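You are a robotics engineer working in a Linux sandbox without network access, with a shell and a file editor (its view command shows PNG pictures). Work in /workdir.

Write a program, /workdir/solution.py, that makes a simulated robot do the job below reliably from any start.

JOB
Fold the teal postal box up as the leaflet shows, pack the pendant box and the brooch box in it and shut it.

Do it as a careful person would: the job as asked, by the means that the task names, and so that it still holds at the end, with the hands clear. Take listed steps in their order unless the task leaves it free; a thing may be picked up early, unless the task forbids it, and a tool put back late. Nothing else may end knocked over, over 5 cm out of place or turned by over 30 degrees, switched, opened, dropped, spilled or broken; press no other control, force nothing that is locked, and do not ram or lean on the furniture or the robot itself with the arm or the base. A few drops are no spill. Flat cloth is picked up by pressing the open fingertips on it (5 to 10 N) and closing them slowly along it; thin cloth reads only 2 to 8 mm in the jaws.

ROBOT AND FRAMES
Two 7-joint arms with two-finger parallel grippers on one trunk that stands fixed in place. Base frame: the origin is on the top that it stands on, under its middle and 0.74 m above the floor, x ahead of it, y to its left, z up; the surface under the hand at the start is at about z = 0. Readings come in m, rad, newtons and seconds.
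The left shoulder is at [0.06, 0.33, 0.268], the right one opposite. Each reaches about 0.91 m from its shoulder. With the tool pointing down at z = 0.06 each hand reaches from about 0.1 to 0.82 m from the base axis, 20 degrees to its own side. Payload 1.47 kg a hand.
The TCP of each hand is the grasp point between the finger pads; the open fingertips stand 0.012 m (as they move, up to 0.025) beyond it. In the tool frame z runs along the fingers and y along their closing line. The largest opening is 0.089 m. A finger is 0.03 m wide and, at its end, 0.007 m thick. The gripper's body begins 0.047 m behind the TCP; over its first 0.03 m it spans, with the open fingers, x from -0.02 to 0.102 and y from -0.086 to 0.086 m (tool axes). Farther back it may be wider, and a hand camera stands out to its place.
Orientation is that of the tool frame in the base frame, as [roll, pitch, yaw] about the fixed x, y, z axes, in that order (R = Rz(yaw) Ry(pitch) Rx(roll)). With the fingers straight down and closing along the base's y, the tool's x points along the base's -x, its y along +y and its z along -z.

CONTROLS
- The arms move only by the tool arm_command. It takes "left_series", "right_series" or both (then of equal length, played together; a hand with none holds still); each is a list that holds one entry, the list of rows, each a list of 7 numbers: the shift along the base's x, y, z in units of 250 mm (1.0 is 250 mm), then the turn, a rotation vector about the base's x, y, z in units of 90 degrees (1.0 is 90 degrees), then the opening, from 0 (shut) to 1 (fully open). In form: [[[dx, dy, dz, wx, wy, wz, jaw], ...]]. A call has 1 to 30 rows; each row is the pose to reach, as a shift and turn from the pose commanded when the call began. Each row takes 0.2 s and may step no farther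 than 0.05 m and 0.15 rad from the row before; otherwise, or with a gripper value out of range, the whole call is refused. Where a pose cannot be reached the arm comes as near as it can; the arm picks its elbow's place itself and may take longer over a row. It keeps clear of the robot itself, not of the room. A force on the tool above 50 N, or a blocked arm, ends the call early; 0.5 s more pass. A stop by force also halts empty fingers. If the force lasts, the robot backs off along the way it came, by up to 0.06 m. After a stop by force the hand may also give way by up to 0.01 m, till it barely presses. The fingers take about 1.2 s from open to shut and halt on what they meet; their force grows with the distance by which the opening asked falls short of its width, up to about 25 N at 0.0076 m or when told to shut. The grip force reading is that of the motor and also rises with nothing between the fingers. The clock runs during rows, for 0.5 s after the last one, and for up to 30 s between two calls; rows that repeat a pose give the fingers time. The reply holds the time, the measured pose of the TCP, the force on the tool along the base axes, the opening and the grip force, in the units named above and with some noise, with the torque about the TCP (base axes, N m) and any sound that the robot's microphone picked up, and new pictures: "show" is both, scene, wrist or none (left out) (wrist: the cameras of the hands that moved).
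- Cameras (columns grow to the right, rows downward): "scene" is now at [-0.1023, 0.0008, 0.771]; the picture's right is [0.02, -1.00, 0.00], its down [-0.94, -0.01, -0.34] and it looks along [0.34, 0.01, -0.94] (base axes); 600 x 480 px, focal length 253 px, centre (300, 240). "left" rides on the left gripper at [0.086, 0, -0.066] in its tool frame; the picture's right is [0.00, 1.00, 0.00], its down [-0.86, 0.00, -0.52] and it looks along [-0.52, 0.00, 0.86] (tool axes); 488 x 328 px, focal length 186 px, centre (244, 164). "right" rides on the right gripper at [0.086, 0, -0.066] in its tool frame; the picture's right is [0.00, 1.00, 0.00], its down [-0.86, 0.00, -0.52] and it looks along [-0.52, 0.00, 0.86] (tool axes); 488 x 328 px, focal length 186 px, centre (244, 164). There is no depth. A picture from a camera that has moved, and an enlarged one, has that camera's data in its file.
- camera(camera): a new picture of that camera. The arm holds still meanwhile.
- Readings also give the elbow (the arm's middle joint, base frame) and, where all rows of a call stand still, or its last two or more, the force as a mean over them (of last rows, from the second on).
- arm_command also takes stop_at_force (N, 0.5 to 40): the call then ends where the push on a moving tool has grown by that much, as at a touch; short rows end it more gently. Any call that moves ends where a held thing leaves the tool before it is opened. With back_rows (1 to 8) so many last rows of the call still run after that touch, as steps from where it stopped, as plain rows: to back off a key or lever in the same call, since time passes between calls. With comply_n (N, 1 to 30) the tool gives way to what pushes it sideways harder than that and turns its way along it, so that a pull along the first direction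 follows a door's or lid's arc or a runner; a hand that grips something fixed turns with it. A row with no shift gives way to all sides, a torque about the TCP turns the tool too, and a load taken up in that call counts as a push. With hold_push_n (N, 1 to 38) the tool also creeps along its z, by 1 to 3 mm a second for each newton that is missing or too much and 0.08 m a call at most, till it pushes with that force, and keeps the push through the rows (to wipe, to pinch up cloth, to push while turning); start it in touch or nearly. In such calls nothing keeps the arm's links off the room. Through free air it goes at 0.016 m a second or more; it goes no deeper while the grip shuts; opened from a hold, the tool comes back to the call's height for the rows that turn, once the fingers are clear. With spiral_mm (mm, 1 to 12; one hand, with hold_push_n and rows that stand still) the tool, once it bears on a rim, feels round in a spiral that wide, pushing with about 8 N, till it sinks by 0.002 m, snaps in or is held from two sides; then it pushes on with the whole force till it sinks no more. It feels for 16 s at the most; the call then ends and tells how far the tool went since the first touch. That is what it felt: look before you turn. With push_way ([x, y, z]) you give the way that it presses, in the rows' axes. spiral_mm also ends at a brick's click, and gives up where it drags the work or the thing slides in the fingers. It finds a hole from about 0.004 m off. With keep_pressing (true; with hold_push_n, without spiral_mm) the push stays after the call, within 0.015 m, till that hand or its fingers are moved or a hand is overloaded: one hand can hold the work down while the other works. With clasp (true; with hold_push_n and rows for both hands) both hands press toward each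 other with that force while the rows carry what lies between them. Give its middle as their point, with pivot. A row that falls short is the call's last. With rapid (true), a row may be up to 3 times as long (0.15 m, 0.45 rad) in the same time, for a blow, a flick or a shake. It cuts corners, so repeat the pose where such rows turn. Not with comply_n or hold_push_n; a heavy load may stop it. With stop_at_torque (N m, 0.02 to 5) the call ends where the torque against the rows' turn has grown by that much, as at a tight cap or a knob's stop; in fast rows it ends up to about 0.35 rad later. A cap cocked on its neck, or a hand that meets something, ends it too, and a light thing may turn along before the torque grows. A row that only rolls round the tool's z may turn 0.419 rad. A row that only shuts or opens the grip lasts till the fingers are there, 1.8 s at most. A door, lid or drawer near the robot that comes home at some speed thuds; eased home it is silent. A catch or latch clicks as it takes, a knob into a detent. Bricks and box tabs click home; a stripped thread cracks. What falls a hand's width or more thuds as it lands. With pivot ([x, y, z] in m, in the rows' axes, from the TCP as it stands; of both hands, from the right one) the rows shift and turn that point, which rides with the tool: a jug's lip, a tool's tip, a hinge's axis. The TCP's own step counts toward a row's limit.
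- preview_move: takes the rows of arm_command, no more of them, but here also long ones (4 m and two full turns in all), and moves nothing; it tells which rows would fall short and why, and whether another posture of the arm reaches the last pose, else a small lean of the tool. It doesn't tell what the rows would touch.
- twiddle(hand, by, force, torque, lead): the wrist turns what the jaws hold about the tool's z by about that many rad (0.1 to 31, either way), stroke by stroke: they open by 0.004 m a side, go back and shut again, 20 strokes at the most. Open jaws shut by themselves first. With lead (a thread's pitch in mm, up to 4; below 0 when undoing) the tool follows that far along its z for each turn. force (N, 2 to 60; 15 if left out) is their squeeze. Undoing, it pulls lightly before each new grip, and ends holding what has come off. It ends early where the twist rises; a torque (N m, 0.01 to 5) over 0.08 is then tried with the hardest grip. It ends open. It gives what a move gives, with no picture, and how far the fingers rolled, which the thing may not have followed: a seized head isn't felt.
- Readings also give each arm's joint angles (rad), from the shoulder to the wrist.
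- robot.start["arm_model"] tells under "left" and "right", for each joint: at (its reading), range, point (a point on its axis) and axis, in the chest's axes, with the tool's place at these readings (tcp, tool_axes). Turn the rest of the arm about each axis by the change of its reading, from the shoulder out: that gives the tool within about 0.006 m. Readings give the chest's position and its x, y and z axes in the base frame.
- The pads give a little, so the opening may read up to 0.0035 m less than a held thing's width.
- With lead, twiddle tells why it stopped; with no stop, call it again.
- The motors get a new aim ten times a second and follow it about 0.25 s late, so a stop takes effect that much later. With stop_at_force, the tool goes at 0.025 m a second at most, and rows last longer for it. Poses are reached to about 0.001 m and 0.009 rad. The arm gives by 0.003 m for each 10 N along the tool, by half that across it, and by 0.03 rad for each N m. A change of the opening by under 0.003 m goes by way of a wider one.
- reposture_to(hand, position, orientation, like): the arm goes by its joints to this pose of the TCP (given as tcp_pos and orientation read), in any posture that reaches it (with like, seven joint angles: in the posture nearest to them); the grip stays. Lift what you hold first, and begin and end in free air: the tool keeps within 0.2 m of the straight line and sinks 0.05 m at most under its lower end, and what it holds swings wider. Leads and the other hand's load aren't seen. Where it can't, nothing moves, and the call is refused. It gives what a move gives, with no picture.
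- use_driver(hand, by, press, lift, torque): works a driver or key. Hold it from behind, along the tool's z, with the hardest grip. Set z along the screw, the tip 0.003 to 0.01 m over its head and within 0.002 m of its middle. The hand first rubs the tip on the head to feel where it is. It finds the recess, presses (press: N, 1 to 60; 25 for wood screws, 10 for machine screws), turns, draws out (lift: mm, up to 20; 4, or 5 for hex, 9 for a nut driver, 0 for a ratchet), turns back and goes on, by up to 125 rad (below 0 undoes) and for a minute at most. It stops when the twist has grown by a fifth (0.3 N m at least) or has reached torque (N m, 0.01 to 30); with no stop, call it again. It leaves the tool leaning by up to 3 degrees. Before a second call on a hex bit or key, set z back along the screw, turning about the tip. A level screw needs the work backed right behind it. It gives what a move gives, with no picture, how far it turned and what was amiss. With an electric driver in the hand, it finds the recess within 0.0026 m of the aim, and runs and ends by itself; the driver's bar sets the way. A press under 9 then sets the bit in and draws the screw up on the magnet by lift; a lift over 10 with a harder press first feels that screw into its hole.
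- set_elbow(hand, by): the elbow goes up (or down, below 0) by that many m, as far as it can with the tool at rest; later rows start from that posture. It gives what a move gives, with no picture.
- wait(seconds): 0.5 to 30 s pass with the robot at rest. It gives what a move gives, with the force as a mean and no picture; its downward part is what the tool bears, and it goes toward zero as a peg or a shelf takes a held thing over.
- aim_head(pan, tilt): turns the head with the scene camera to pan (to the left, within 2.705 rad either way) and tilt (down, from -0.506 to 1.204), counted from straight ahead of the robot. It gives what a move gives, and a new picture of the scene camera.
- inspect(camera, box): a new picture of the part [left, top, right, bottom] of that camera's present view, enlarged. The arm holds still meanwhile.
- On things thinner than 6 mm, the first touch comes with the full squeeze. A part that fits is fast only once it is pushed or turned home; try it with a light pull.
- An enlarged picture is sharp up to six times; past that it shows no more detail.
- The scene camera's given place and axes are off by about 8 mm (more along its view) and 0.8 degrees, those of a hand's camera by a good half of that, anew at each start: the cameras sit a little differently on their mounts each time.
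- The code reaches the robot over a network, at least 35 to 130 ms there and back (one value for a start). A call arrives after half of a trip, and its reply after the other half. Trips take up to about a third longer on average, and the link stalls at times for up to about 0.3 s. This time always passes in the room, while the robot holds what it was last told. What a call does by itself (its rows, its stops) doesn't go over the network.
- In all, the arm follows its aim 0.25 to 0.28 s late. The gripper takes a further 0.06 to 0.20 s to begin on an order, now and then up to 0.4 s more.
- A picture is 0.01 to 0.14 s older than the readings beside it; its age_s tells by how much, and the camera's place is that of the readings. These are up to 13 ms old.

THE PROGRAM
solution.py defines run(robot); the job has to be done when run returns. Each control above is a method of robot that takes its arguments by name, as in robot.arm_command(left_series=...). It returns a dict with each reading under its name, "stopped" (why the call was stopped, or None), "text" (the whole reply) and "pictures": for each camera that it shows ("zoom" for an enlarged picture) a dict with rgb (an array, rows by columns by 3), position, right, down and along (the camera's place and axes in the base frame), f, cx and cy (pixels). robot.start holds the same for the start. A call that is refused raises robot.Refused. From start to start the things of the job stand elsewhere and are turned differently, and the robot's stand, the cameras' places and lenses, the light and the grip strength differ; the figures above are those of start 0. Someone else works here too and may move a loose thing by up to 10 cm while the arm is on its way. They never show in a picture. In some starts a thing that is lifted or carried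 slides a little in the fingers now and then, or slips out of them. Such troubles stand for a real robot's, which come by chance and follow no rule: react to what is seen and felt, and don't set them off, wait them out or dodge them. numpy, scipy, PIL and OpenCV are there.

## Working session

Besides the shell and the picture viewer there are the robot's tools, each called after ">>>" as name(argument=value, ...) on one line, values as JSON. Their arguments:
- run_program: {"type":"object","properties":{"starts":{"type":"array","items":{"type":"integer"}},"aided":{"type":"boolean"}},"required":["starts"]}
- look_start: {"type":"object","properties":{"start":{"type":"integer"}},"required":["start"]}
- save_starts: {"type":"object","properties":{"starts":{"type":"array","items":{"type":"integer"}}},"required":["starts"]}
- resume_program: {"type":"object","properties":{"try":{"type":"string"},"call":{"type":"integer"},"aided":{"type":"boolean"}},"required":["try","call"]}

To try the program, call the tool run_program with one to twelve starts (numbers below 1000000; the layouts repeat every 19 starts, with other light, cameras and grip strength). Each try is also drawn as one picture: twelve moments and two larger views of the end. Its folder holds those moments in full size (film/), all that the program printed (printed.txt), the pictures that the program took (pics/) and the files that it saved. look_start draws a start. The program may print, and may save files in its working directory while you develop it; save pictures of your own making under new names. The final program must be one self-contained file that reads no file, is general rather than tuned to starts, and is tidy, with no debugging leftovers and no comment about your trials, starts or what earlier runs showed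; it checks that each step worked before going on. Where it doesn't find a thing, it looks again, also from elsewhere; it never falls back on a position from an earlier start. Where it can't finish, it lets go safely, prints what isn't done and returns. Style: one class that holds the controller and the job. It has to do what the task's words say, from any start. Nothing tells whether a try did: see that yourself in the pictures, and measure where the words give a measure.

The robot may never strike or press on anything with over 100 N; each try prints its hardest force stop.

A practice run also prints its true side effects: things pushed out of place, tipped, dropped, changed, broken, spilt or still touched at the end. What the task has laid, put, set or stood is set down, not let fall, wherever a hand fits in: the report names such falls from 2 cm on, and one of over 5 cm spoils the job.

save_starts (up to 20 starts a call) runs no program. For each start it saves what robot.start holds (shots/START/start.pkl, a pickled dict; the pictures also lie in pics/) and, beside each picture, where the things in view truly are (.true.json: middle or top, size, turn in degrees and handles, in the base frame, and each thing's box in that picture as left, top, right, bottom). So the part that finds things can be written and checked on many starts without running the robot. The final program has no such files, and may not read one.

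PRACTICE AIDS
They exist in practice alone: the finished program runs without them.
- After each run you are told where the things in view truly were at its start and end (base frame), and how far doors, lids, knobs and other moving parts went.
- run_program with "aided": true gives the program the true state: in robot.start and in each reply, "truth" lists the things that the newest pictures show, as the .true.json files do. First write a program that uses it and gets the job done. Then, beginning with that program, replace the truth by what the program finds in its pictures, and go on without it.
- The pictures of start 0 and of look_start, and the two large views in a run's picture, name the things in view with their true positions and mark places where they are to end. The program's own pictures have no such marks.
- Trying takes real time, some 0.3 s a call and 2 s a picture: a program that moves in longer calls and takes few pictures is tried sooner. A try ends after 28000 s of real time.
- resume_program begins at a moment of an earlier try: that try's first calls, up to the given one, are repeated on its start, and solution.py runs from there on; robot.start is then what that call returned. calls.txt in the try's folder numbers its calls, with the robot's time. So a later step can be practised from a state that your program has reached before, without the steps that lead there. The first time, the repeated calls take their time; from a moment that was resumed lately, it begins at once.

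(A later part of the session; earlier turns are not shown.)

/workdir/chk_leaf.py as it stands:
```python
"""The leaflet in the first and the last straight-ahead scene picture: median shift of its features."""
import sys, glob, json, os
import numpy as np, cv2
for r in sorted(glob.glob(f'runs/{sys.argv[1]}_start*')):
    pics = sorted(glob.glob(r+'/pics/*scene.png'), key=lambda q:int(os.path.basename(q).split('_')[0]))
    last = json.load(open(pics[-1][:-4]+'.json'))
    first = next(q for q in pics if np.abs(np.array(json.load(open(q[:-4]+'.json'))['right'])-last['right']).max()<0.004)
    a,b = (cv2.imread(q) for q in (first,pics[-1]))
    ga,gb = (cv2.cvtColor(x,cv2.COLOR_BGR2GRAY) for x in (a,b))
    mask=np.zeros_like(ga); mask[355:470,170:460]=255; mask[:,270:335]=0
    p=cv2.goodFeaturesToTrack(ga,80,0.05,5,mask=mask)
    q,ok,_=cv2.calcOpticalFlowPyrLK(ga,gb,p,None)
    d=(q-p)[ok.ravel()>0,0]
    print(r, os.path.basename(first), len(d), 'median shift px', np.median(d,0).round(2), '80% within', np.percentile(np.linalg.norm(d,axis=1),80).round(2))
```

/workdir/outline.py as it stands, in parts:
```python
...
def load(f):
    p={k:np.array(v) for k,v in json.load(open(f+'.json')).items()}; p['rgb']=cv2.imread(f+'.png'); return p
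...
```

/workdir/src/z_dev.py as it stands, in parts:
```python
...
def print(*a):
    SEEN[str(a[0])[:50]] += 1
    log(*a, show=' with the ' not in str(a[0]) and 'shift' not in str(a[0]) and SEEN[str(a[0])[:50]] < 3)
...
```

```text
truly, parts that move: teal postal box inner wall turns from 90 (shut) to 0 (open) degrees: -0 at the start, -0 to 108.4 on the way, 95.4 at the end; teal postal box wall top turns from 90 (shut) to 0 (open) degrees: -0 at the start, -0 to 98.9 on the way, 83.7 at the end; teal postal box front wall turns from 90 (shut) to 0 (open) degrees: -0 at the start, -0 to 90.7 on the way, 89.4 at the end; teal postal box right front ear turns from 90 (shut) to 0 (open) degrees: -0 at the start, -9.7 to 161.3 on the way, 89.6 at the end; teal postal box left front ear turns from 90 (shut) to 0 (open) degrees: -0 at the start, -9.7 to 159.1 on the way, 89.6 at the end; teal postal box right side turns from 90 (shut) to 0 (open) degrees: 0 at the start, 0 to 139.1 on the way, 89.8 at the end; teal postal box left side turns from 90 (shut) to 0 (open) degrees: 0 at the start, 0 to 139.1 on the way, 89.7 at the end; teal postal box left back ear turns from 90 (shut) to 0 (open) degrees: 0 at the start, -9.7 to 165.6 on the way, 89.4 at the end
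fold the left side with the right hand
fold the right side with the left hand
fold the left front ear with the right hand
fold the right front ear with the left hand
fold the left back ear with the right hand
fold the right back ear with the left hand
fold the left side with the right hand
fold the right side with the left hand
curl the front wall with the right hand
lock the front wall with the right hand
fold the back wall with the left hand
fold the right wing with the left hand
fold the flap with the right hand
fold the left wing with the left hand
set the body down with the right hand
pack the pendant box with the left hand
pack the brooch box with the left hand
  setback: the fingers closed to 0 mm, not to 50 mm
pack the brooch box with the left hand
shut the lid with the right hand
The postal box is folded, packed and shut.

start 616: the program ran to its end; ended at 1304 s after 699 calls; force stops 0; side effects: none; picture: runs/101_start616/film.png
truly, at the start (base frame, m): teal postal box middle [0.137, 0.015, 0.002], turned 91.0 degrees; pendant box middle [0.259, -0.191, 0.009], turned 3.0 degrees; teal postal box inside top [0.136, 0.015, 0.003], turned 91.0 degrees; brooch box middle [0.22, 0.235, 0.009], turned -8.0 degrees; teal postal box right front ear middle [0.224, 0.126, 0.002], turned to -0.0 degrees (shut 90.0, open 0.0); teal postal box inner wall middle [0.275, 0.018, 0.002], turned to -0.0 degrees (shut 90.0, open 0.0); teal postal box left front ear middle [0.229, -0.092, 0.002], turned to -0.0 degrees (shut 90.0, open 0.0); teal postal box wall top middle [0.25, 0.018, 0.002], turned to -0.0 degrees (shut 90.0, open 0.0); teal postal box front wall middle [0.224, 0.017, 0.002], turned to -0.0 degrees (shut 90.0, open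 0.0); teal postal box right side middle [0.135, 0.124, 0.002], turned to 0.0 degrees (shut 90.0, open 0.0); teal postal box left side middle [0.14, -0.094, 0.002], turned to 0.0 degrees (shut 90.0, open 0.0)
truly, at the end (base frame, m): teal postal box middle [0.248, 0.237, 0.002], turned 171.0 degrees; teal postal box inside top [0.248, 0.235, 0.003], turned 171.0 degrees; teal postal box wall top middle [0.257, 0.297, 0.047], turned to 83.3 degrees (shut 90.0, open 0.0); teal postal box lid middle [0.247, 0.23, 0.045], turned to 94.4 degrees (shut 90.0, open 0.0); teal postal box left side middle [0.334, 0.224, 0.024], turned to 89.5 degrees (shut 90.0, open 0.0); teal postal box inner wall middle [0.257, 0.293, 0.025], turned to 95.8 degrees (shut 90.0, open 0.0); teal postal box front wall middle [0.258, 0.3, 0.024], turned to 89.4 degrees (shut 90.0, open 0.0); teal postal box back wall middle [0.239, 0.172, 0.024], turned to 87.3 degrees (shut 90.0, open 0.0); teal postal box right lid wing middle [0.168, 0.244, 0.028], turned to 93.7 degrees (shut 90.0, open 0.0); teal postal box right side middle [0.163, 0.25, 0.024], turned to 89.5 degrees (shut 90.0, open 0.0)
truly, parts that move: teal postal box right front ear turns from 90 (shut) to 0 (open) degrees: -0 at the start, -10.2 to 160.2 on the way, 89.6 at the end; teal postal box inner wall turns from 90 (shut) to 0 (open) degrees: -0 at the start, -0 to 108.6 on the way, 95.8 at the end; teal postal box left front ear turns from 90 (shut) to 0 (open) degrees: -0 at the start, -6.3 to 159.9 on the way, 89.6 at the end; teal postal box wall top turns from 90 (shut) to 0 (open) degrees: -0 at the start, -0.1 to 98.8 on the way, 83.3 at the end; teal postal box front wall turns from 90 (shut) to 0 (open)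 degrees: -0 at the start, -0 to 90.7 on the way, 89.4 at the end; teal postal box right side turns from 90 (shut) to 0 (open) degrees: 0 at the start, 0 to 139.3 on the way, 89.5 at the end; teal postal box left side turns from 90 (shut) to 0 (open) degrees: 0 at the start, 0 to 137.5 on the way, 89.5 at the end; teal postal box right back ear turns from 90 (shut) to 0 (open) degrees: 0 at the start, -10.1 to 167.9 on the way, 89.4 at the end
  setback: the fingers closed to 0 mm, not to 52 mm
fold the left side with the right hand
fold the right side with the right hand
fold the right side with the right hand
fold the left front ear with the left hand
fold the left back ear with the right hand
fold the right front ear with the right hand
fold the right back ear with the left hand
curl the front wall with the right hand
lock the front wall with the right hand
fold the back wall with the left hand
fold the right wing with the right hand
fold the flap with the right hand
fold the left wing with the right hand
set the body down with the left hand
pack the pendant box with the left hand
pack the brooch box with the right hand
shut the lid with the right hand
The postal box is folded, packed and shut.

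start 617: the program ran to its end; ended at 1411 s after 721 calls; force stops 2, the hardest at 50 N; side effects: none; picture: runs/101_start617/film.png
truly, at the start (base frame, m): teal postal box middle [0.099, 0.164, 0.002], turned -114.0 degrees; pendant box middle [0.216, 0.43, 0.009], turned -101.0 degrees; teal postal box inside top [0.101, 0.163, 0.003], turned -114.0 degrees; brooch box middle [0.092, -0.136, 0.009], turned 133.0 degrees; postal box leaflet middle [0.5, 0.141, 0.133], turned -83.0 degrees; teal postal box lid flap middle [0.323, 0.064, 0.002], turned to 0.0 degrees (shut 90.0, open 0.0); teal postal box left lid wing middle [0.295, 0.184, 0.002], turned to 0.0 degrees (shut 90.0, open 0.0); teal postal box lid middle [0.253, 0.095, 0.002], turned to -0.0 degrees (shut 90.0, open 0.0); teal postal box right lid wing middle [0.215, 0.004, 0.002], turned to 0.0 degrees (shut 90.0, open 0.0); teal postal box left back ear middle [0.222, 0.228, 0.002], turned to 0.0 degrees (shut 90.0, open 0.0); teal postal box back wall middle [0.178, 0.128, 0.002], turned to -0.0 degrees (shut 90.0, open 0.0); teal postal box right back ear middle [0.133, 0.029, 0.002], turned to 0.0 degrees (shut 90.0, open 0.0); teal postal box left side middle [0.144, 0.263, 0.002], turned to 0.0 degrees (shut 90.0, open 0.0)
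truly, at the end (base frame, m): teal postal box inside top [0.327, -0.187, 0.003], turned 26.0 degrees; teal postal box wall top middle [0.355, -0.243, 0.047], turned to 82.8 degrees (shut 90.0, open 0.0); teal postal box lid middle [0.325, -0.182, 0.044], turned to 94.8 degrees (shut 90.0, open 0.0); teal postal box inner wall middle [0.354, -0.24, 0.025], turned to 96.3 degrees (shut 90.0, open 0.0); teal postal box front wall middle [0.357, -0.246, 0.024], turned to 89.4 degrees (shut 90.0, open 0.0); teal postal box lid flap middle [0.352, -0.236, 0.024], turned to 84.7 degrees (shut 90.0, open 0.0); teal postal box left side middle [0.25, -0.227, 0.024], turned to 89.6 degrees (shut 90.0, open 0.0); postal box leaflet middle [0.5, 0.141, 0.133], turned -83.0 degrees; teal postal box right lid wing middle [0.398, -0.148, 0.028], turned to 93.8 degrees (shut 90.0, open 0.0); teal postal box back wall middle [0.299, -0.13, 0.024], turned to 87.3 degrees (shut 90.0, open 0.0); teal postal box right side middle [0.406, -0.15, 0.024], turned to 89.7 degrees (shut 90.0, open 0.0)
truly, parts that move: teal postal box lid flap turns from 90 (shut) to 0 (open) degrees: 0 at the start, 0 to 94.4 on the way, 84.7 at the end; teal postal box left lid wing turns from 90 (shut) to 0 (open) degrees: 0 at the start, 0 to 170.8 on the way, 93.7 at the end; teal postal box lid turns from 90 (shut) to 0 (open) degrees: -0 at the start, -0.2 to 94.9 on the way, 94.8 at the end; teal postal box right lid wing turns from 90 (shut) to 0 (open) degrees: 0 at the start, 0 to 169.7 on the way, 93.8 at the end; teal postal box left back ear turns from 90 (shut) to 0 (open) degrees: 0 at the start, -8.1 to 167.1 on the way, 89.4 at the end; teal postal box back wall turns from 90 (shut) to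 0 (open) degrees: -0 at the start, -0.3 to 90.6 on the way, 87.3 at the end; teal postal box right back ear turns from 90 (shut) to 0 (open) degrees: 0 at the start, -6.9 to 166.4 on the way, 89.4 at the end; teal postal box left side turns from 90 (shut) to 0 (open) degrees: 0 at the start, 0 to 138.3 on the way, 89.6 at the end
  setback: the right hand was stopped: stopped in row 5 (right hand): the force on the tool passed its limit at 50 N (the readings are from after the stop); the commanded pose is now the measured one
fold the left side with the left hand
fold the right side with the left hand
fold the left front ear with the left hand
fold the left back ear with the right hand
fold the right back ear with the left hand
fold the right front ear with the right hand
fold the right side with the right hand
curl the front wall with the right hand
lock the front wall with the right hand
fold the back wall with the right hand
fold the right wing with the left hand
fold the left wing with the right hand
fold the flap with the left hand
  setback: the left hand was stopped: stopped in row 3 (left hand): the force on the tool passed its limit at 50 N (the readings are from after the stop); the commanded pose is now the measured one
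fold the flap with the left hand
set the body down with the right hand
pack the pendant box with the left hand
pack the brooch box with the left hand
shut the lid with the left hand
The postal box is folded, packed and shut.

start 618: the program ran to its end; ended at 1304 s after 697 calls; force stops 0; side effects: none; picture: runs/101_start618/film.png
truly, at the start (base frame, m): teal postal box middle [0.179, -0.018, 0.002], turned 76.0 degrees; pendant box middle [0.135, -0.214, 0.009], turned -114.0 degrees; teal postal box inside top [0.177, -0.017, 0.003], turned 76.0 degrees; brooch box middle [0.196, 0.263, 0.009], turned 97.0 degrees; teal postal box left front ear middle [0.24, -0.145, 0.002], turned to -0.0 degrees (shut 90.0, open 0.0); teal postal box inner wall middle [0.313, -0.05, 0.002], turned to -0.0 degrees (shut 90.0, open 0.0); teal postal box right front ear middle [0.291, 0.067, 0.002], turned to -0.0 degrees (shut 90.0, open 0.0); teal postal box wall top middle [0.288, -0.044, 0.002], turned to -0.0 degrees (shut 90.0, open 0.0); teal postal box front wall middle [0.263, -0.038, 0.002], turned to -0.0 degrees (shut 90.0, open 0.0); teal postal box right side middle [0.204, 0.088, 0.002], turned to 0.0 degrees (shut 90.0, open 0.0); teal postal box left side middle [0.153, -0.124, 0.002], turned to 0.0 degrees (shut 90.0, open 0.0); teal postal box right back ear middle [0.121, 0.108, 0.002], turned to 0.0 degrees (shut 90.0, open 0.0)
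truly, at the end (base frame, m): teal postal box inside top [0.256, 0.224, 0.003], turned 167.0 degrees; teal postal box wall top middle [0.27, 0.285, 0.047], turned to 81.9 degrees (shut 90.0, open 0.0); teal postal box lid middle [0.255, 0.219, 0.045], turned to 94.2 degrees (shut 90.0, open 0.0); teal postal box inner wall middle [0.269, 0.281, 0.025], turned to 97.2 degrees (shut 90.0, open 0.0); teal postal box front wall middle [0.271, 0.288, 0.024], turned to 89.4 degrees (shut 90.0, open 0.0); teal postal box left side middle [0.341, 0.207, 0.024], turned to 89.6 degrees (shut 90.0, open 0.0); teal postal box back wall middle [0.243, 0.162, 0.024], turned to 87.3 degrees (shut 90.0, open 0.0); teal postal box right side middle [0.172, 0.244, 0.024], turned to 89.5 degrees (shut 90.0, open 0.0)
truly, parts that move: teal postal box left front ear turns from 90 (shut) to 0 (open) degrees: -0 at the start, -5.7 to 158.1 on the way, 89.6 at the end; teal postal box inner wall turns from 90 (shut) to 0 (open) degrees: -0 at the start, -0 to 107.7 on the way, 97.2 at the end; teal postal box right front ear turns from 90 (shut) to 0 (open) degrees: -0 at the start, -4.4 to 160 on the way, 89.6 at the end; teal postal box wall top turns from 90 (shut) to 0 (open) degrees: -0 at the start, -0 to 98.8 on the way, 81.9 at the end; teal postal box front wall turns from 90 (shut) to 0 (open) degrees: -0 at the start, -0 to 90.6 on the way, 89.4 at the end; teal postal box right side turns from 90 (shut) to 0 (open) degrees: 0 at the start, 0 to 136.6 on the way, 89.5 at the end; teal postal box left side turns from 90 (shut) to 0 (open) degrees: 0 at the start, 0 to 137.2 on the way, 89.6 at the end; teal postal box right back ear turns from 90 (shut) to 0 (open) degrees: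 0 at the start, -4.4 to 169.8 on the way, 89.4 at the end
fold the right side with the left hand
fold the left side with the left hand
fold the left back ear with the left hand
fold the right front ear with the right hand
fold the right back ear with the left hand
fold the left front ear with the right hand
fold the left side with the left hand
curl the front wall with the right hand
lock the front wall with the right hand
fold the back wall with the left hand
fold the left wing with the right hand
fold the right wing with the right hand
fold the flap with the right hand
set the body down with the left hand
pack the pendant box with the right hand
pack the brooch box with the right hand
shut the lid with the right hand
The postal box is folded, packed and shut.

start 619: the program ran to its end; ended at 1370 s after 726 calls; force stops 0; side effects: none; picture: runs/101_start619/film.png
truly, at the start (base frame, m): teal postal box middle [0.256, 0.156, 0.002], turned -14.0 degrees; pendant box middle [0.187, -0.265, 0.009], turned 161.0 degrees; teal postal box inside top [0.257, 0.158, 0.003], turned -14.0 degrees; brooch box middle [0.012, 0.202, 0.009], turned 109.0 degrees; teal postal box lid flap middle [0.318, 0.394, 0.002], turned to 0.0 degrees (shut 90.0, open 0.0); teal postal box right front ear middle [0.34, 0.043, 0.002], turned to -0.0 degrees (shut 90.0, open 0.0); teal postal box right side middle [0.362, 0.129, 0.002], turned to -0.0 degrees (shut 90.0, open 0.0); teal postal box right lid wing middle [0.395, 0.297, 0.002], turned to 0.0 degrees (shut 90.0, open 0.0); teal postal box lid middle [0.298, 0.319, 0.002], turned to -0.0 degrees (shut 90.0, open 0.0); teal postal box right back ear middle [0.383, 0.213, 0.002], turned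 to 0.0 degrees (shut 90.0, open 0.0); teal postal box left lid wing middle [0.204, 0.346, 0.002], turned to 0.0 degrees (shut 90.0, open 0.0); teal postal box back wall middle [0.278, 0.24, 0.002], turned to -0.0 degrees (shut 90.0, open 0.0); teal postal box front wall middle [0.235, 0.072, 0.002], turned to -0.0 degrees (shut 90.0, open 0.0); teal postal box wall top middle [0.228, 0.047, 0.002], turned to -0.0 degrees (shut 90.0, open 0.0); teal postal box inner wall middle [0.222, 0.022, 0.002], turned to -0.0 degrees (shut 90.0, open 0.0); teal postal box left back ear middle [0.172, 0.267, 0.002], turned to 0.0 degrees (shut 90.0, open 0.0)
truly, at the end (base frame, m): teal postal box inside top [0.207, 0.086, 0.003], turned -3.0 degrees; teal postal box back wall middle [0.21, 0.15, 0.024], turned to 87.3 degrees (shut 90.0, open 0.0); teal postal box lid middle [0.207, 0.092, 0.045], turned to 94.2 degrees (shut 90.0, open 0.0); teal postal box right lid wing middle [0.288, 0.085, 0.028], turned to 93.7 degrees (shut 90.0, open 0.0); teal postal box right side middle [0.293, 0.08, 0.024], turned to 89.5 degrees (shut 90.0, open 0.0); teal postal box wall top middle [0.203, 0.024, 0.047], turned to 85.0 degrees (shut 90.0, open 0.0); teal postal box lid flap middle [0.204, 0.032, 0.025], turned to 85.3 degrees (shut 90.0, open 0.0); teal postal box inner wall middle [0.204, 0.028, 0.025], turned to 94.1 degrees (shut 90.0, open 0.0); teal postal box left side middle [0.12, 0.089, 0.024], turned to 89.5 degrees (shut 90.0, open 0.0); teal postal box front wall middle [0.203, 0.02, 0.024], turned to 89.4 degrees (shut 90.0, open 0.0)
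truly, parts that move: teal postal box lid flap turns from 90 (shut) to 0 (open) degrees: 0 at the start, 0 to 99.5 on the way, 85.3 at the end; teal postal box right front ear turns from 90 (shut) to 0 (open) degrees: -0 at the start, -6.6 to 161.3 on the way, 89.6 at the end; teal postal box right side turns from 90 (shut) to 0 (open) degrees: -0 at the start, -0 to 137.6 on the way, 89.5 at the end; teal postal box right lid wing turns from 90 (shut) to 0 (open) degrees: 0 at the start, 0 to 170.4 on the way, 93.7 at the end; teal postal box lid turns from 90 (shut) to 0 (open) degrees: -0 at the start, -0.2 to 94.3 on the way, 94.2 at the end; teal postal box right back ear turns from 90 (shut) to 0 (open) degrees: 0 at the start, -6.6 to 167.9 on the way, 89.4 at the end; teal postal box left lid wing turns from 90 (shut) to 0 (open) degrees: 0 at the start, 0 to 170.9 on the way, 93.3 at the end; teal postal box back wall turns from 90 (shut) to 0 (open) degrees: -0 at the start, -0.3 to 90.6 on the way, 87.3 at the end
fold the left side with the right hand
fold the left side with the right hand
fold the right side with the left hand
fold the right side with the left hand
fold the left back ear with the right hand
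fold the right front ear with the right hand
fold the right back ear with the left hand
fold the left front ear with the left hand
fold the left side with the right hand
curl the front wall with the right hand
lock the front wall with the right hand
fold the back wall with the right hand
fold the flap with the left hand
fold the left wing with the right hand
fold the right wing with the left hand
set the body down with the left hand
  setback: the left arm was stopped: off its way
set the body down with the left hand
  setback: the left arm was stopped: off its way
set the body down with the right hand
pack the pendant box with the left hand
pack the brooch box with the left hand
shut the lid with the left hand
The postal box is folded, packed and shut.

start 620: the program ran to its end; ended at 1160 s after 640 calls; force stops 0; side effects: none; picture: runs/101_start620/film.png
truly, at the start (base frame, m): teal postal box middle [0.191, -0.025, 0.002], turned 78.0 degrees; pendant box middle [0.259, -0.233, 0.009], turned -169.0 degrees; teal postal box inside top [0.19, -0.025, 0.003], turned 78.0 degrees; brooch box middle [0.243, 0.183, 0.009], turned 29.0 degrees; teal postal box right front ear middle [0.301, 0.064, 0.002], turned to -0.0 degrees (shut 90.0, open 0.0); teal postal box left front ear middle [0.257, -0.15, 0.002], turned to -0.0 degrees (shut 90.0, open 0.0); teal postal box right side middle [0.213, 0.082, 0.002], turned to 0.0 degrees (shut 90.0, open 0.0); teal postal box inner wall middle [0.327, -0.053, 0.002], turned to -0.0 degrees (shut 90.0, open 0.0); teal postal box wall top middle [0.302, -0.048, 0.002], turned to -0.0 degrees (shut 90.0, open 0.0); teal postal box front wall middle [0.276, -0.043, 0.002], turned to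 -0.0 degrees (shut 90.0, open 0.0); teal postal box left side middle [0.169, -0.132, 0.002], turned to 0.0 degrees (shut 90.0, open 0.0); teal postal box right back ear middle [0.129, 0.099, 0.002], turned to 0.0 degrees (shut 90.0, open 0.0); teal postal box back wall middle [0.106, -0.008, 0.002], turned to -0.0 degrees (shut 90.0, open 0.0); teal postal box left back ear middle [0.085, -0.115, 0.002], turned to 0.0 degrees (shut 90.0, open 0.0)
truly, at the end (base frame, m): teal postal box middle [0.283, -0.129, 0.002], turned 8.0 degrees; teal postal box inside top [0.282, -0.127, 0.003], turned 8.0 degrees; teal postal box wall top middle [0.291, -0.189, 0.047], turned to 82.7 degrees (shut 90.0, open 0.0); teal postal box front wall middle [0.291, -0.193, 0.024], turned to 89.4 degrees (shut 90.0, open 0.0); teal postal box inner wall middle [0.291, -0.186, 0.025], turned to 96.4 degrees (shut 90.0, open 0.0); teal postal box lid flap middle [0.29, -0.181, 0.024], turned to 84.9 degrees (shut 90.0, open 0.0); teal postal box lid middle [0.282, -0.122, 0.044], turned to 94.6 degrees (shut 90.0, open 0.0); teal postal box right lid wing middle [0.362, -0.113, 0.028], turned to 93.6 degrees (shut 90.0, open 0.0); teal postal box right side middle [0.368, -0.117, 0.024], turned to 89.8 degrees (shut 90.0, open 0.0); teal postal box left side middle [0.197, -0.141, 0.024], turned to 89.5 degrees (shut 90.0, open 0.0); teal postal box back wall middle [0.274, -0.064, 0.024], turned to 87.3 degrees (shut 90.0, open 0.0)
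truly, parts that move: teal postal box right front ear turns from 90 (shut) to 0 (open) degrees: -0 at the start, -8.5 to 158.6 on the way, 89.6 at the end; teal postal box left front ear turns from 90 (shut) to 0 (open) degrees: -0 at the start, -6.6 to 161 on the way, 89.6 at the end; teal postal box right side turns from 90 (shut) to 0 (open) degrees: 0 at the start, 0 to 138.5 on the way, 89.8 at the end; teal postal box inner wall turns from 90 (shut) to 0 (open) degrees: -0 at the start, -0 to 109.6 on the way, 96.4 at the end; teal postal box wall top turns from 90 (shut) to 0 (open) degrees: -0 at the start, -0 to 108.5 on the way, 82.7 at the end; teal postal box front wall turns from 90 (shut) to 0 (open) degrees: -0 at the start, -0 to 90.6 on the way, 89.4 at the end; teal postal box left side turns from 90 (shut) to 0 (open) degrees: 0 at the start, 0 to 137.6 on the way, 89.5 at the end; teal postal box right back ear turns from 90 (shut) to 0 (open) degrees: 0 at the start, -8.4 to 166.5 on the way, 89.4 at the end
fold the right side with the left hand
fold the left side with the left hand
fold the left front ear with the left hand
fold the left back ear with the left hand
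fold the right front ear with the right hand
fold the right back ear with the left hand
fold the left side with the left hand
fold the right side with the left hand
curl the front wall with the right hand
lock the front wall with the right hand
fold the back wall with the right hand
fold the left wing with the left hand
fold the flap with the left hand
fold the right wing with the left hand
set the body down with the left hand
pack the pendant box with the left hand
pack the brooch box with the left hand
shut the lid with the left hand
The postal box is folded, packed and shut.

start 621: the program ran to its end; ended at 1353 s after 730 calls; force stops 0; side effects: none; picture: runs/101_start621/film.png
truly, at the start (base frame, m): teal postal box middle [0.193, -0.014, 0.002], turned 117.0 degrees; pendant box middle [0.266, -0.277, 0.009], turned 63.0 degrees; teal postal box inside top [0.192, -0.015, 0.003], turned 117.0 degrees; brooch box middle [0.085, 0.215, 0.009], turned -108.0 degrees; teal postal box left front ear middle [0.322, -0.072, 0.002], turned to -0.0 degrees (shut 90.0, open 0.0); teal postal box inner wall middle [0.317, 0.048, 0.002], turned to -0.0 degrees (shut 90.0, open 0.0); teal postal box wall top middle [0.294, 0.036, 0.002], turned to -0.0 degrees (shut 90.0, open 0.0); teal postal box right front ear middle [0.224, 0.123, 0.002], turned to -0.0 degrees (shut 90.0, open 0.0); teal postal box front wall middle [0.271, 0.025, 0.002], turned to -0.0 degrees (shut 90.0, open 0.0); teal postal box left side middle [0.242, -0.112, 0.002], turned to 0.0 degrees (shut 90.0, open 0.0); teal postal box right side middle [0.144, 0.083, 0.002], turned to 0.0 degrees (shut 90.0, open 0.0); teal postal box left back ear middle [0.165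, -0.15, 0.002], turned to 0.0 degrees (shut 90.0, open 0.0)
truly, at the end (base frame, m): teal postal box inside top [0.292, 0.035, 0.003], turned 176.0 degrees; teal postal box wall top middle [0.296, 0.098, 0.047], turned to 83.1 degrees (shut 90.0, open 0.0); teal postal box front wall middle [0.296, 0.101, 0.024], turned to 89.4 degrees (shut 90.0, open 0.0); teal postal box inner wall middle [0.296, 0.094, 0.025], turned to 95.9 degrees (shut 90.0, open 0.0); teal postal box lid middle [0.292, 0.03, 0.045], turned to 94.0 degrees (shut 90.0, open 0.0); teal postal box left lid wing middle [0.373, 0.027, 0.028], turned to 93.2 degrees (shut 90.0, open 0.0); teal postal box left side middle [0.379, 0.031, 0.024], turned to 89.4 degrees (shut 90.0, open 0.0); teal postal box back wall middle [0.288, -0.028, 0.024], turned to 87.9 degrees (shut 90.0, open 0.0); teal postal box right side middle [0.206, 0.042, 0.024], turned to 89.8 degrees (shut 90.0, open 0.0)
truly, parts that move: teal postal box left front ear turns from 90 (shut) to 0 (open) degrees: -0 at the start, -1.9 to 160.1 on the way, 89.6 at the end; teal postal box inner wall turns from 90 (shut) to 0 (open) degrees: -0 at the start, -1.6 to 108.2 on the way, 95.9 at the end; teal postal box wall top turns from 90 (shut) to 0 (open) degrees: -0 at the start, -0 to 100.5 on the way, 83.1 at the end; teal postal box right front ear turns from 90 (shut) to 0 (open) degrees: -0 at the start, -6.3 to 163.3 on the way, 89.6 at the end; teal postal box front wall turns from 90 (shut) to 0 (open) degrees: -0 at the start, -0.1 to 90.6 on the way, 89.4 at the end; teal postal box left side turns from 90 (shut) to 0 (open) degrees: 0 at the start, 0 to 135.3 on the way, 89.4 at the end; teal postal box right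 side turns from 90 (shut) to 0 (open) degrees: 0 at the start, 0 to 137.5 on the way, 89.8 at the end; teal postal box left back ear turns from 90 (shut) to 0 (open) degrees: 0 at the start, -1.9 to 168.4 on the way, 89.4 at the end
fold the left side with the right hand
fold the right side with the left hand
fold the right side with the left hand
fold the left front ear with the left hand
fold the left back ear with the right hand
fold the right front ear with the left hand
fold the right back ear with the right hand
fold the left side with the left hand
fold the right side with the left hand
curl the front wall with the left hand
  setback: the left hand was stopped: stopped in row 4 (left hand): the force on the tool changed by as much as was asked; the commanded pose now lies on the row's line, as far along as the tool got
curl the front wall with the left hand
lock the front wall with the left hand
fold the back wall with the left hand
fold the left wing with the left hand
fold the right wing with the left hand
fold the flap with the right hand
set the body down with the right hand
pack the pendant box with the left hand
pack the brooch box with the left hand
  setback: the fingers closed to 0 mm, not to 50 mm
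pack the brooch box with the left hand
shut the lid with the right hand
The postal box is folded, packed and shut.

start 622: the program ran to its end; ended at 1241 s after 651 calls; force stops 0; side effects: none; picture: runs/101_start622/film.png
truly, at the start (base frame, m): teal postal box middle [0.236, 0.261, 0.002], turned -154.0 degrees; pendant box middle [0.492, 0.265, 0.009], turned 66.0 degrees; teal postal box inside top [0.237, 0.259, 0.003], turned -154.0 degrees; brooch box middle [0.118, -0.009, 0.009], turned -78.0 degrees; postal box leaflet middle [0.516, -0.048, 0.133], turned -140.0 degrees; teal postal box lid flap middle [0.345, 0.041, 0.002], turned to 0.0 degrees (shut 90.0, open 0.0); teal postal box lid middle [0.311, 0.11, 0.002], turned to -0.0 degrees (shut 90.0, open 0.0); teal postal box left lid wing middle [0.401, 0.151, 0.002], turned to 0.0 degrees (shut 90.0, open 0.0); teal postal box right lid wing middle [0.224, 0.064, 0.002], turned to 0.0 degrees (shut 90.0, open 0.0); teal postal box back wall middle [0.275, 0.183, 0.002], turned to -0.0 degrees (shut 90.0, open 0.0); teal postal box left front ear middle [0.294, 0.389, 0.002], turned to -0.0 degrees (shut 90.0, open 0.0); teal postal box left back ear middle [0.372, 0.232, 0.002], turned to 0.0 degrees (shut 90.0, open 0.0); teal postal box left side middle [0.334, 0.309, 0.002], turned to 0.0 degrees (shut 90.0, open 0.0); teal postal box right back ear middle [0.177, 0.135, 0.002], turned to 0.0 degrees (shut 90.0, open 0.0); teal postal box front wall middle [0.197, 0.338, 0.002], turned to -0.0 degrees (shut 90.0, open 0.0); teal postal box wall top middle [0.186, 0.361, 0.002], turned to -0.0 degrees (shut 90.0, open 0.0)
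truly, at the end (base frame, m): teal postal box middle [0.285, 0.216, 0.002], turned 169.0 degrees; teal postal box inside top [0.285, 0.214, 0.003], turned 169.0 degrees; teal postal box wall top middle [0.296, 0.276, 0.047], turned to 83.3 degrees (shut 90.0, open 0.0); teal postal box lid middle [0.284, 0.209, 0.044], turned to 95.0 degrees (shut 90.0, open 0.0); teal postal box inner wall middle [0.296, 0.272, 0.025], turned to 95.7 degrees (shut 90.0, open 0.0); teal postal box front wall middle [0.297, 0.279, 0.024], turned to 89.4 degrees (shut 90.0, open 0.0); teal postal box left side middle [0.371, 0.2, 0.024], turned to 89.6 degrees (shut 90.0, open 0.0); teal postal box right side middle [0.2, 0.232, 0.024], turned to 89.6 degrees (shut 90.0, open 0.0); teal postal box back wall middle [0.273, 0.152, 0.024], turned to 87.4 degrees (shut 90.0, open 0.0); postal box leaflet middle [0.536, -0.064, 0.133], turned -141.0 degrees
truly, parts that move: teal postal box lid flap turns from 90 (shut) to 0 (open) degrees: 0 at the start, 0 to 99.5 on the way, 84.5 at the end; teal postal box lid turns from 90 (shut) to 0 (open) degrees: -0 at the start, -0.2 to 95 on the way, 95 at the end; teal postal box left lid wing turns from 90 (shut) to 0 (open) degrees: 0 at the start, 0 to 170.3 on the way, 94.2 at the end; teal postal box right lid wing turns from 90 (shut) to 0 (open) degrees: 0 at the start, 0 to 169.8 on the way, 93.8 at the end; teal postal box back wall turns from 90 (shut) to 0 (open) degrees: -0 at the start, -0.1 to 90.6 on the way, 87.4 at the end; teal postal box left front ear turns from 90 (shut) to 0 (open) degrees: -0 at the start, -5.4 to 159.3 on the way, 89.6 at the end; teal postal box left back ear turns from 90 (shut) to 0 (open) degrees: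 0 at the start, -5.4 to 164.5 on the way, 89.4 at the end; teal postal box left side turns from 90 (shut) to 0 (open) degrees: 0 at the start, 0 to 137 on the way, 89.6 at the end
fold the left side with the left hand
fold the right side with the right hand
fold the left front ear with the left hand
fold the left back ear with the right hand
fold the right front ear with the left hand
fold the right back ear with the right hand
fold the left side with the left hand
fold the right side with the left hand
curl the front wall with the left hand
lock the front wall with the left hand
fold the back wall with the left hand
fold the left wing with the right hand
fold the right wing with the left hand
fold the flap with the right hand
set the body down with the left hand
pack the pendant box with the left hand
pack the brooch box with the right hand
shut the lid with the right hand
The postal box is folded, packed and shut.

start 624: the program ran to its end; ended at 1382 s after 718 calls; force stops 0; side effects: none; picture: runs/101_start624/film.png
truly, at the start (base frame, m): teal postal box middle [0.16, 0.007, 0.002], turned -86.0 degrees; pendant box middle [0.159, 0.235, 0.009], turned 171.0 degrees; teal postal box inside top [0.161, 0.008, 0.003], turned -86.0 degrees; brooch box middle [0.346, -0.213, 0.009], turned 143.0 degrees; postal box leaflet middle [0.549, 0.012, 0.133], turned -100.0 degrees; teal postal box left lid wing middle [0.323, 0.118, 0.002], turned to 0.0 degrees (shut 90.0, open 0.0); teal postal box right lid wing middle [0.337, -0.079, 0.002], turned to 0.0 degrees (shut 90.0, open 0.0); teal postal box lid flap middle [0.404, 0.025, 0.002], turned to 0.0 degrees (shut 90.0, open 0.0); teal postal box right back ear middle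 [0.253, -0.095, 0.002], turned to 0.0 degrees (shut 90.0, open 0.0); teal postal box lid middle [0.327, 0.02, 0.002], turned to -0.0 degrees (shut 90.0, open 0.0); teal postal box left back ear middle [0.238, 0.122, 0.002], turned to 0.0 degrees (shut 90.0, open 0.0); teal postal box back wall middle [0.246, 0.014, 0.002], turned to -0.0 degrees (shut 90.0, open 0.0); teal postal box right side middle [0.167, -0.101, 0.002], turned to 0.0 degrees (shut 90.0, open 0.0); teal postal box left side middle [0.152, 0.116, 0.002], turned to 0.0 degrees (shut 90.0, open 0.0); teal postal box right front ear middle [0.078, -0.108, 0.002], turned to -0.0 degrees (shut 90.0, open 0.0); teal postal box front wall middle [0.073, 0.001, 0.002], turned to -0.0 degrees (shut 90.0, open 0.0)
truly, at the end (base frame, m): teal postal box inside top [0.264, -0.222, 0.003], turned 15.0 degrees; teal postal box wall top middle [0.28, -0.282, 0.047], turned to 82.1 degrees (shut 90.0, open 0.0); teal postal box lid middle [0.263, -0.217, 0.044], turned to 95.2 degrees (shut 90.0, open 0.0); teal postal box inner wall middle [0.279, -0.279, 0.025], turned to 96.9 degrees (shut 90.0, open 0.0); teal postal box front wall middle [0.281, -0.286, 0.024], turned to 89.4 degrees (shut 90.0, open 0.0); teal postal box lid flap middle [0.278, -0.274, 0.023], turned to 84.5 degrees (shut 90.0, open 0.0); teal postal box right lid wing middle [0.342, -0.198, 0.027], turned to 94.0 degrees (shut 90.0, open 0.0); teal postal box right side middle [0.349, -0.202, 0.024], turned to 89.6 degrees (shut 90.0, open 0.0); teal postal box back wall middle [0.248, -0.16, 0.024], turned to 87.4 degrees (shut 90.0, open 0.0); teal postal box left side middle [0.181, -0.245, 0.024], turned to 89.6 degrees (shut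 90.0, open 0.0); postal box leaflet middle [0.549, 0.012, 0.133], turned -100.0 degrees
truly, parts that move: teal postal box left lid wing turns from 90 (shut) to 0 (open) degrees: 0 at the start, 0 to 164.4 on the way, 89.5 at the end; teal postal box right lid wing turns from 90 (shut) to 0 (open) degrees: 0 at the start, 0 to 170.1 on the way, 94 at the end; teal postal box lid flap turns from 90 (shut) to 0 (open) degrees: 0 at the start, 0 to 97.4 on the way, 84.5 at the end; teal postal box right back ear turns from 90 (shut) to 0 (open) degrees: 0 at the start, -5.5 to 168.2 on the way, 89.4 at the end; teal postal box lid turns from 90 (shut) to 0 (open) degrees: -0 at the start, -0.2 to 95.2 on the way, 95.2 at the end; teal postal box left back ear turns from 90 (shut) to 0 (open) degrees: 0 at the start, -10.1 to 163.9 on the way, 89.4 at the end; teal postal box back wall turns from 90 (shut) to 0 (open) degrees: -0 at the start, -0.1 to 90.6 on the way, 87.4 at the end; teal postal box right side turns from 90 (shut) to 0 (open) degrees: 0 at the start, 0 to 137.1 on the way, 89.6 at the end
fold the right side with the right hand
fold the left side with the left hand
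fold the left side with the left hand
fold the left front ear with the left hand
fold the left back ear with the left hand
fold the right front ear with the right hand
fold the right back ear with the right hand
fold the left side with the left hand
fold the right side with the left hand
curl the front wall with the right hand
lock the front wall with the right hand
fold the back wall with the right hand
fold the left wing with the left hand
fold the flap with the left hand
fold the right wing with the left hand
set the body down with the right hand
pack the pendant box with the left hand
pack the brooch box with the left hand
shut the lid with the left hand
The postal box is folded, packed and shut.

start 625: the program ran to its end; ended at 1208 s after 671 calls; force stops 1, the hardest at 56 N; side effects: none; picture: runs/101_start625/film.png
truly, at the start (base frame, m): teal postal box middle [0.237, 0.085, 0.002], turned 86.0 degrees; pendant box middle [0.043, -0.206, 0.009], turned 168.0 degrees; teal postal box inside top [0.235, 0.085, 0.003], turned 86.0 degrees; brooch box middle [0.2, 0.361, 0.009], turned 67.0 degrees; teal postal box inner wall middle [0.375, 0.077, 0.002], turned to -0.0 degrees (shut 90.0, open 0.0); teal postal box wall top middle [0.349, 0.078, 0.002], turned to -0.0 degrees (shut 90.0, open 0.0); teal postal box left front ear middle [0.319, -0.029, 0.002], turned to -0.0 degrees (shut 90.0, open 0.0); teal postal box front wall middle [0.323, 0.08, 0.002], turned to -0.0 degrees (shut 90.0, open 0.0); teal postal box right front ear middle [0.333, 0.189, 0.002], turned to -0.0 degrees (shut 90.0, open 0.0); teal postal box left side middle [0.23, -0.024, 0.002], turned to 0.0 degrees (shut 90.0, open 0.0); teal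 postal box right side middle [0.244, 0.194, 0.002], turned to 0.0 degrees (shut 90.0, open 0.0); teal postal box left back ear middle [0.144, -0.018, 0.002], turned to 0.0 degrees (shut 90.0, open 0.0); teal postal box back wall middle [0.15, 0.091, 0.002], turned to -0.0 degrees (shut 90.0, open 0.0)
truly, at the end (base frame, m): teal postal box inside top [0.316, 0.112, 0.003], turned 177.0 degrees; teal postal box wall top middle [0.32, 0.175, 0.047], turned to 88.2 degrees (shut 90.0, open 0.0); teal postal box front wall middle [0.32, 0.178, 0.024], turned to 89.3 degrees (shut 90.0, open 0.0); teal postal box inner wall middle [0.319, 0.171, 0.025], turned to 90.9 degrees (shut 90.0, open 0.0); teal postal box lid middle [0.316, 0.107, 0.045], turned to 94.1 degrees (shut 90.0, open 0.0); teal postal box left lid wing middle [0.397, 0.105, 0.028], turned to 93.7 degrees (shut 90.0, open 0.0); teal postal box back wall middle [0.313, 0.049, 0.024], turned to 87.3 degrees (shut 90.0, open 0.0); teal postal box left side middle [0.403, 0.109, 0.024], turned to 89.4 degrees (shut 90.0, open 0.0); teal postal box right side middle [0.23, 0.118, 0.024], turned to 89.6 degrees (shut 90.0, open 0.0)
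truly, parts that move: teal postal box inner wall turns from 90 (shut) to 0 (open) degrees: -0 at the start, -0 to 108.4 on the way, 90.9 at the end; teal postal box wall top turns from 90 (shut) to 0 (open) degrees: -0 at the start, -0 to 98.9 on the way, 88.2 at the end; teal postal box left front ear turns from 90 (shut) to 0 (open) degrees: -0 at the start, -10 to 161.1 on the way, 89.6 at the end; teal postal box front wall turns from 90 (shut) to 0 (open) degrees: -0 at the start, -0 to 90.7 on the way, 89.3 at the end; teal postal box right front ear turns from 90 (shut) to 0 (open) degrees: -0 at the start, -10.4 to 158.4 on the way, 89.6 at the end; teal postal box left side turns from 90 (shut) to 0 (open) degrees: 0 at the start, 0 to 139.2 on the way, 89.4 at the end; teal postal box right side turns from 90 (shut) to 0 (open) degrees: 0 at the start, 0 to 139.4 on the way, 89.6 at the end; teal postal box left back ear turns from 90 (shut) to 0 (open) degrees: 0 at the start, -10 to 168.6 on the way, 89.4 at the end
fold the left side with the right hand
fold the right side with the left hand
fold the left front ear with the right hand
fold the left back ear with the right hand
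fold the right front ear with the left hand
fold the right back ear with the left hand
fold the right side with the left hand
curl the front wall with the left hand
lock the front wall with the left hand
fold the back wall with the left hand
fold the left wing with the right hand
  setback: the right hand was stopped: stopped in row 8 (right hand): the force on the tool passed its limit at 56 N (the readings are from after the stop); the commanded pose is now the measured one
fold the left wing with the right hand
fold the right wing with the left hand
fold the flap with the right hand
set the body down with the right hand
pack the pendant box with the left hand
pack the brooch box with the left hand
shut the lid with the right hand
The postal box is folded, packed and shut.
```

```bash
cd /workdir && export OMP_NUM_THREADS=1 && python chk_end.py 101 613=0.296,-0.179 614=0.435,0.275 615=0.269,0.111 616=0.248,0.235 617=0.327,-0.187 618=0.256,0.224 619=0.207,0.086 620=0.282,-0.127 621=0.292,0.035 622=0.285,0.214 624=0.264,-0.222 625=0.316,0.112 && python chk_leaf.py 101; cat > leaf_when.py <<'E'
import sys, glob, json, os
import numpy as np, cv2
for r in sys.argv[1:]:
    pics = sorted(glob.glob(r+'/pics/*scene.png'), key=lambda q:int(os.path.basename(q).split('_')[0]))
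    last = json.load(open(pics[-1][:-4]+'.json'))
    pics = [q for q in pics if np.abs(np.array(json.load(open(q[:-4]+'.json'))['right'])-last['right']).max()<0.004]
    ga = cv2.imread(pics[0],0)
    ax = np.array([last[k] for k in ('right','down','along')]); d = ax@(np.array([0.50,-0.04,0.13])-last['position'])
    c = (np.array([last['cx'],last['cy']])+last['f']*d[:2]/d[2]).astype(int)
    mask=np.zeros_like(ga); cv2.circle(mask,tuple(int(x) for x in c),70,255,-1)
    p=cv2.goodFeaturesToTrack(ga,80,0.05,4,mask=mask)
    line=[]
    for q in pics:
        gb=cv2.imread(q,0)
        n,ok,err=cv2.calcOpticalFlowPyrLK(ga,gb,p,None,winSize=(15,15))
        good=(ok.ravel()>0)&(err.ravel()<12)
        line.append(f"{os.path.basename(q)[:3]}:{np.linalg.norm(np.median((n-p)[good,0],0)):.1f}" if good.sum()>5 else f"{os.path.basename(q)[:3]}:-")
    print(r,' '.join(line))
E
python leaf_when.py runs/101_start622 runs/100_start611 runs/090_start535 runs/097_start535
```

```text
runs/101_start613 001_scene.png 53 median shift px [ -0.19 -92.74] 80% within 150.03
runs/101_start614 001_scene.png 20 median shift px [ 0.12 -0.16] 80% within 39.19
runs/101_start615 001_scene.png 80 median shift px [-0.01  0.01] 80% within 0.09
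runs/101_start616 001_scene.png 73 median shift px [-0.1  -0.04] 80% within 0.73
runs/101_start617 001_scene.png 28 median shift px [0.03 0.1 ] 80% within 6.73
runs/101_start618 001_scene.png 80 median shift px [-0.03 -0.04] 80% within 0.42
runs/101_start619 001_scene.png 71 median shift px [0.   0.02] 80% within 0.45
runs/101_start620 001_scene.png 80 median shift px [-0.06 -0.  ] 80% within 0.44
runs/101_start621 001_scene.png 75 median shift px [-0.02 -0.03] 80% within 0.23
runs/101_start622 001_scene.png 20 median shift px [0.06 0.67] 80% within 12.97
runs/101_start624 000_scene.png 50 median shift px [-1.000e-02 -1.389e+01] 80% within 16.1
runs/101_start625 001_scene.png 61 median shift px [ 0.01 -0.  ] 80% within 0.12
runs/101_start622 001:0.0 008:- 047:- 048:- 068:- 071:- 101:- 116:- 139:- 142:- 146:- 156:- 162:- 175:- 193:- 199:- 209:- 217:- 224:5.6 234:5.6 242:- 249:- 259:- 267:- 274:- 284:- 292:- 297:5.9 306:5.9 311:- 320:- 328:- 341:- 361:- 367:- 380:- 396:- 401:- 413:- 426:- 429:- 433:- 442:- 452:5.6 462:5.6 478:5.6 484:- 496:- 513:- 523:- 534:- 551:- 557:- 567:- 573:- 586:- 596:- 603:- 616:- 626:- 629:- 632:- 641:- 648:- 659:- 673:-
runs/100_start611 001:0.0 008:- 049:- 050:- 070:- 082:0.0 111:- 125:- 142:- 147:- 161:- 172:- 175:- 180:0.1 189:5.1 194:- 206:- 223:- 228:- 239:- 247:- 255:4.6 265:4.0 273:4.6 279:4.1 290:- 298:4.1 308:3.3 318:3.2 326:3.9 331:3.8 340:3.8 345:5.4 354:5.4 362:4.3 376:- 395:4.1 401:3.9 415:- 429:4.2 435:- 448:- 465:- 468:- 472:5.8 481:5.5 489:- 502:- 520:3.0 525:- 537:3.9 554:- 562:5.1 573:5.3 591:5.3 597:5.4 607:5.6 613:5.4 626:5.6 636:5.5 641:5.3 655:5.4 665:5.4 668:5.4 672:5.6 681:4.9 690:- 702:- 722:-Traceback (most recent call last):
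  File "/workdir/leaf_when.py", line 5, in <module>
    last = json.load(open(pics[-1][:-4]+'.json'))
                          ~~~~^^^^
IndexError: list index out of range
```

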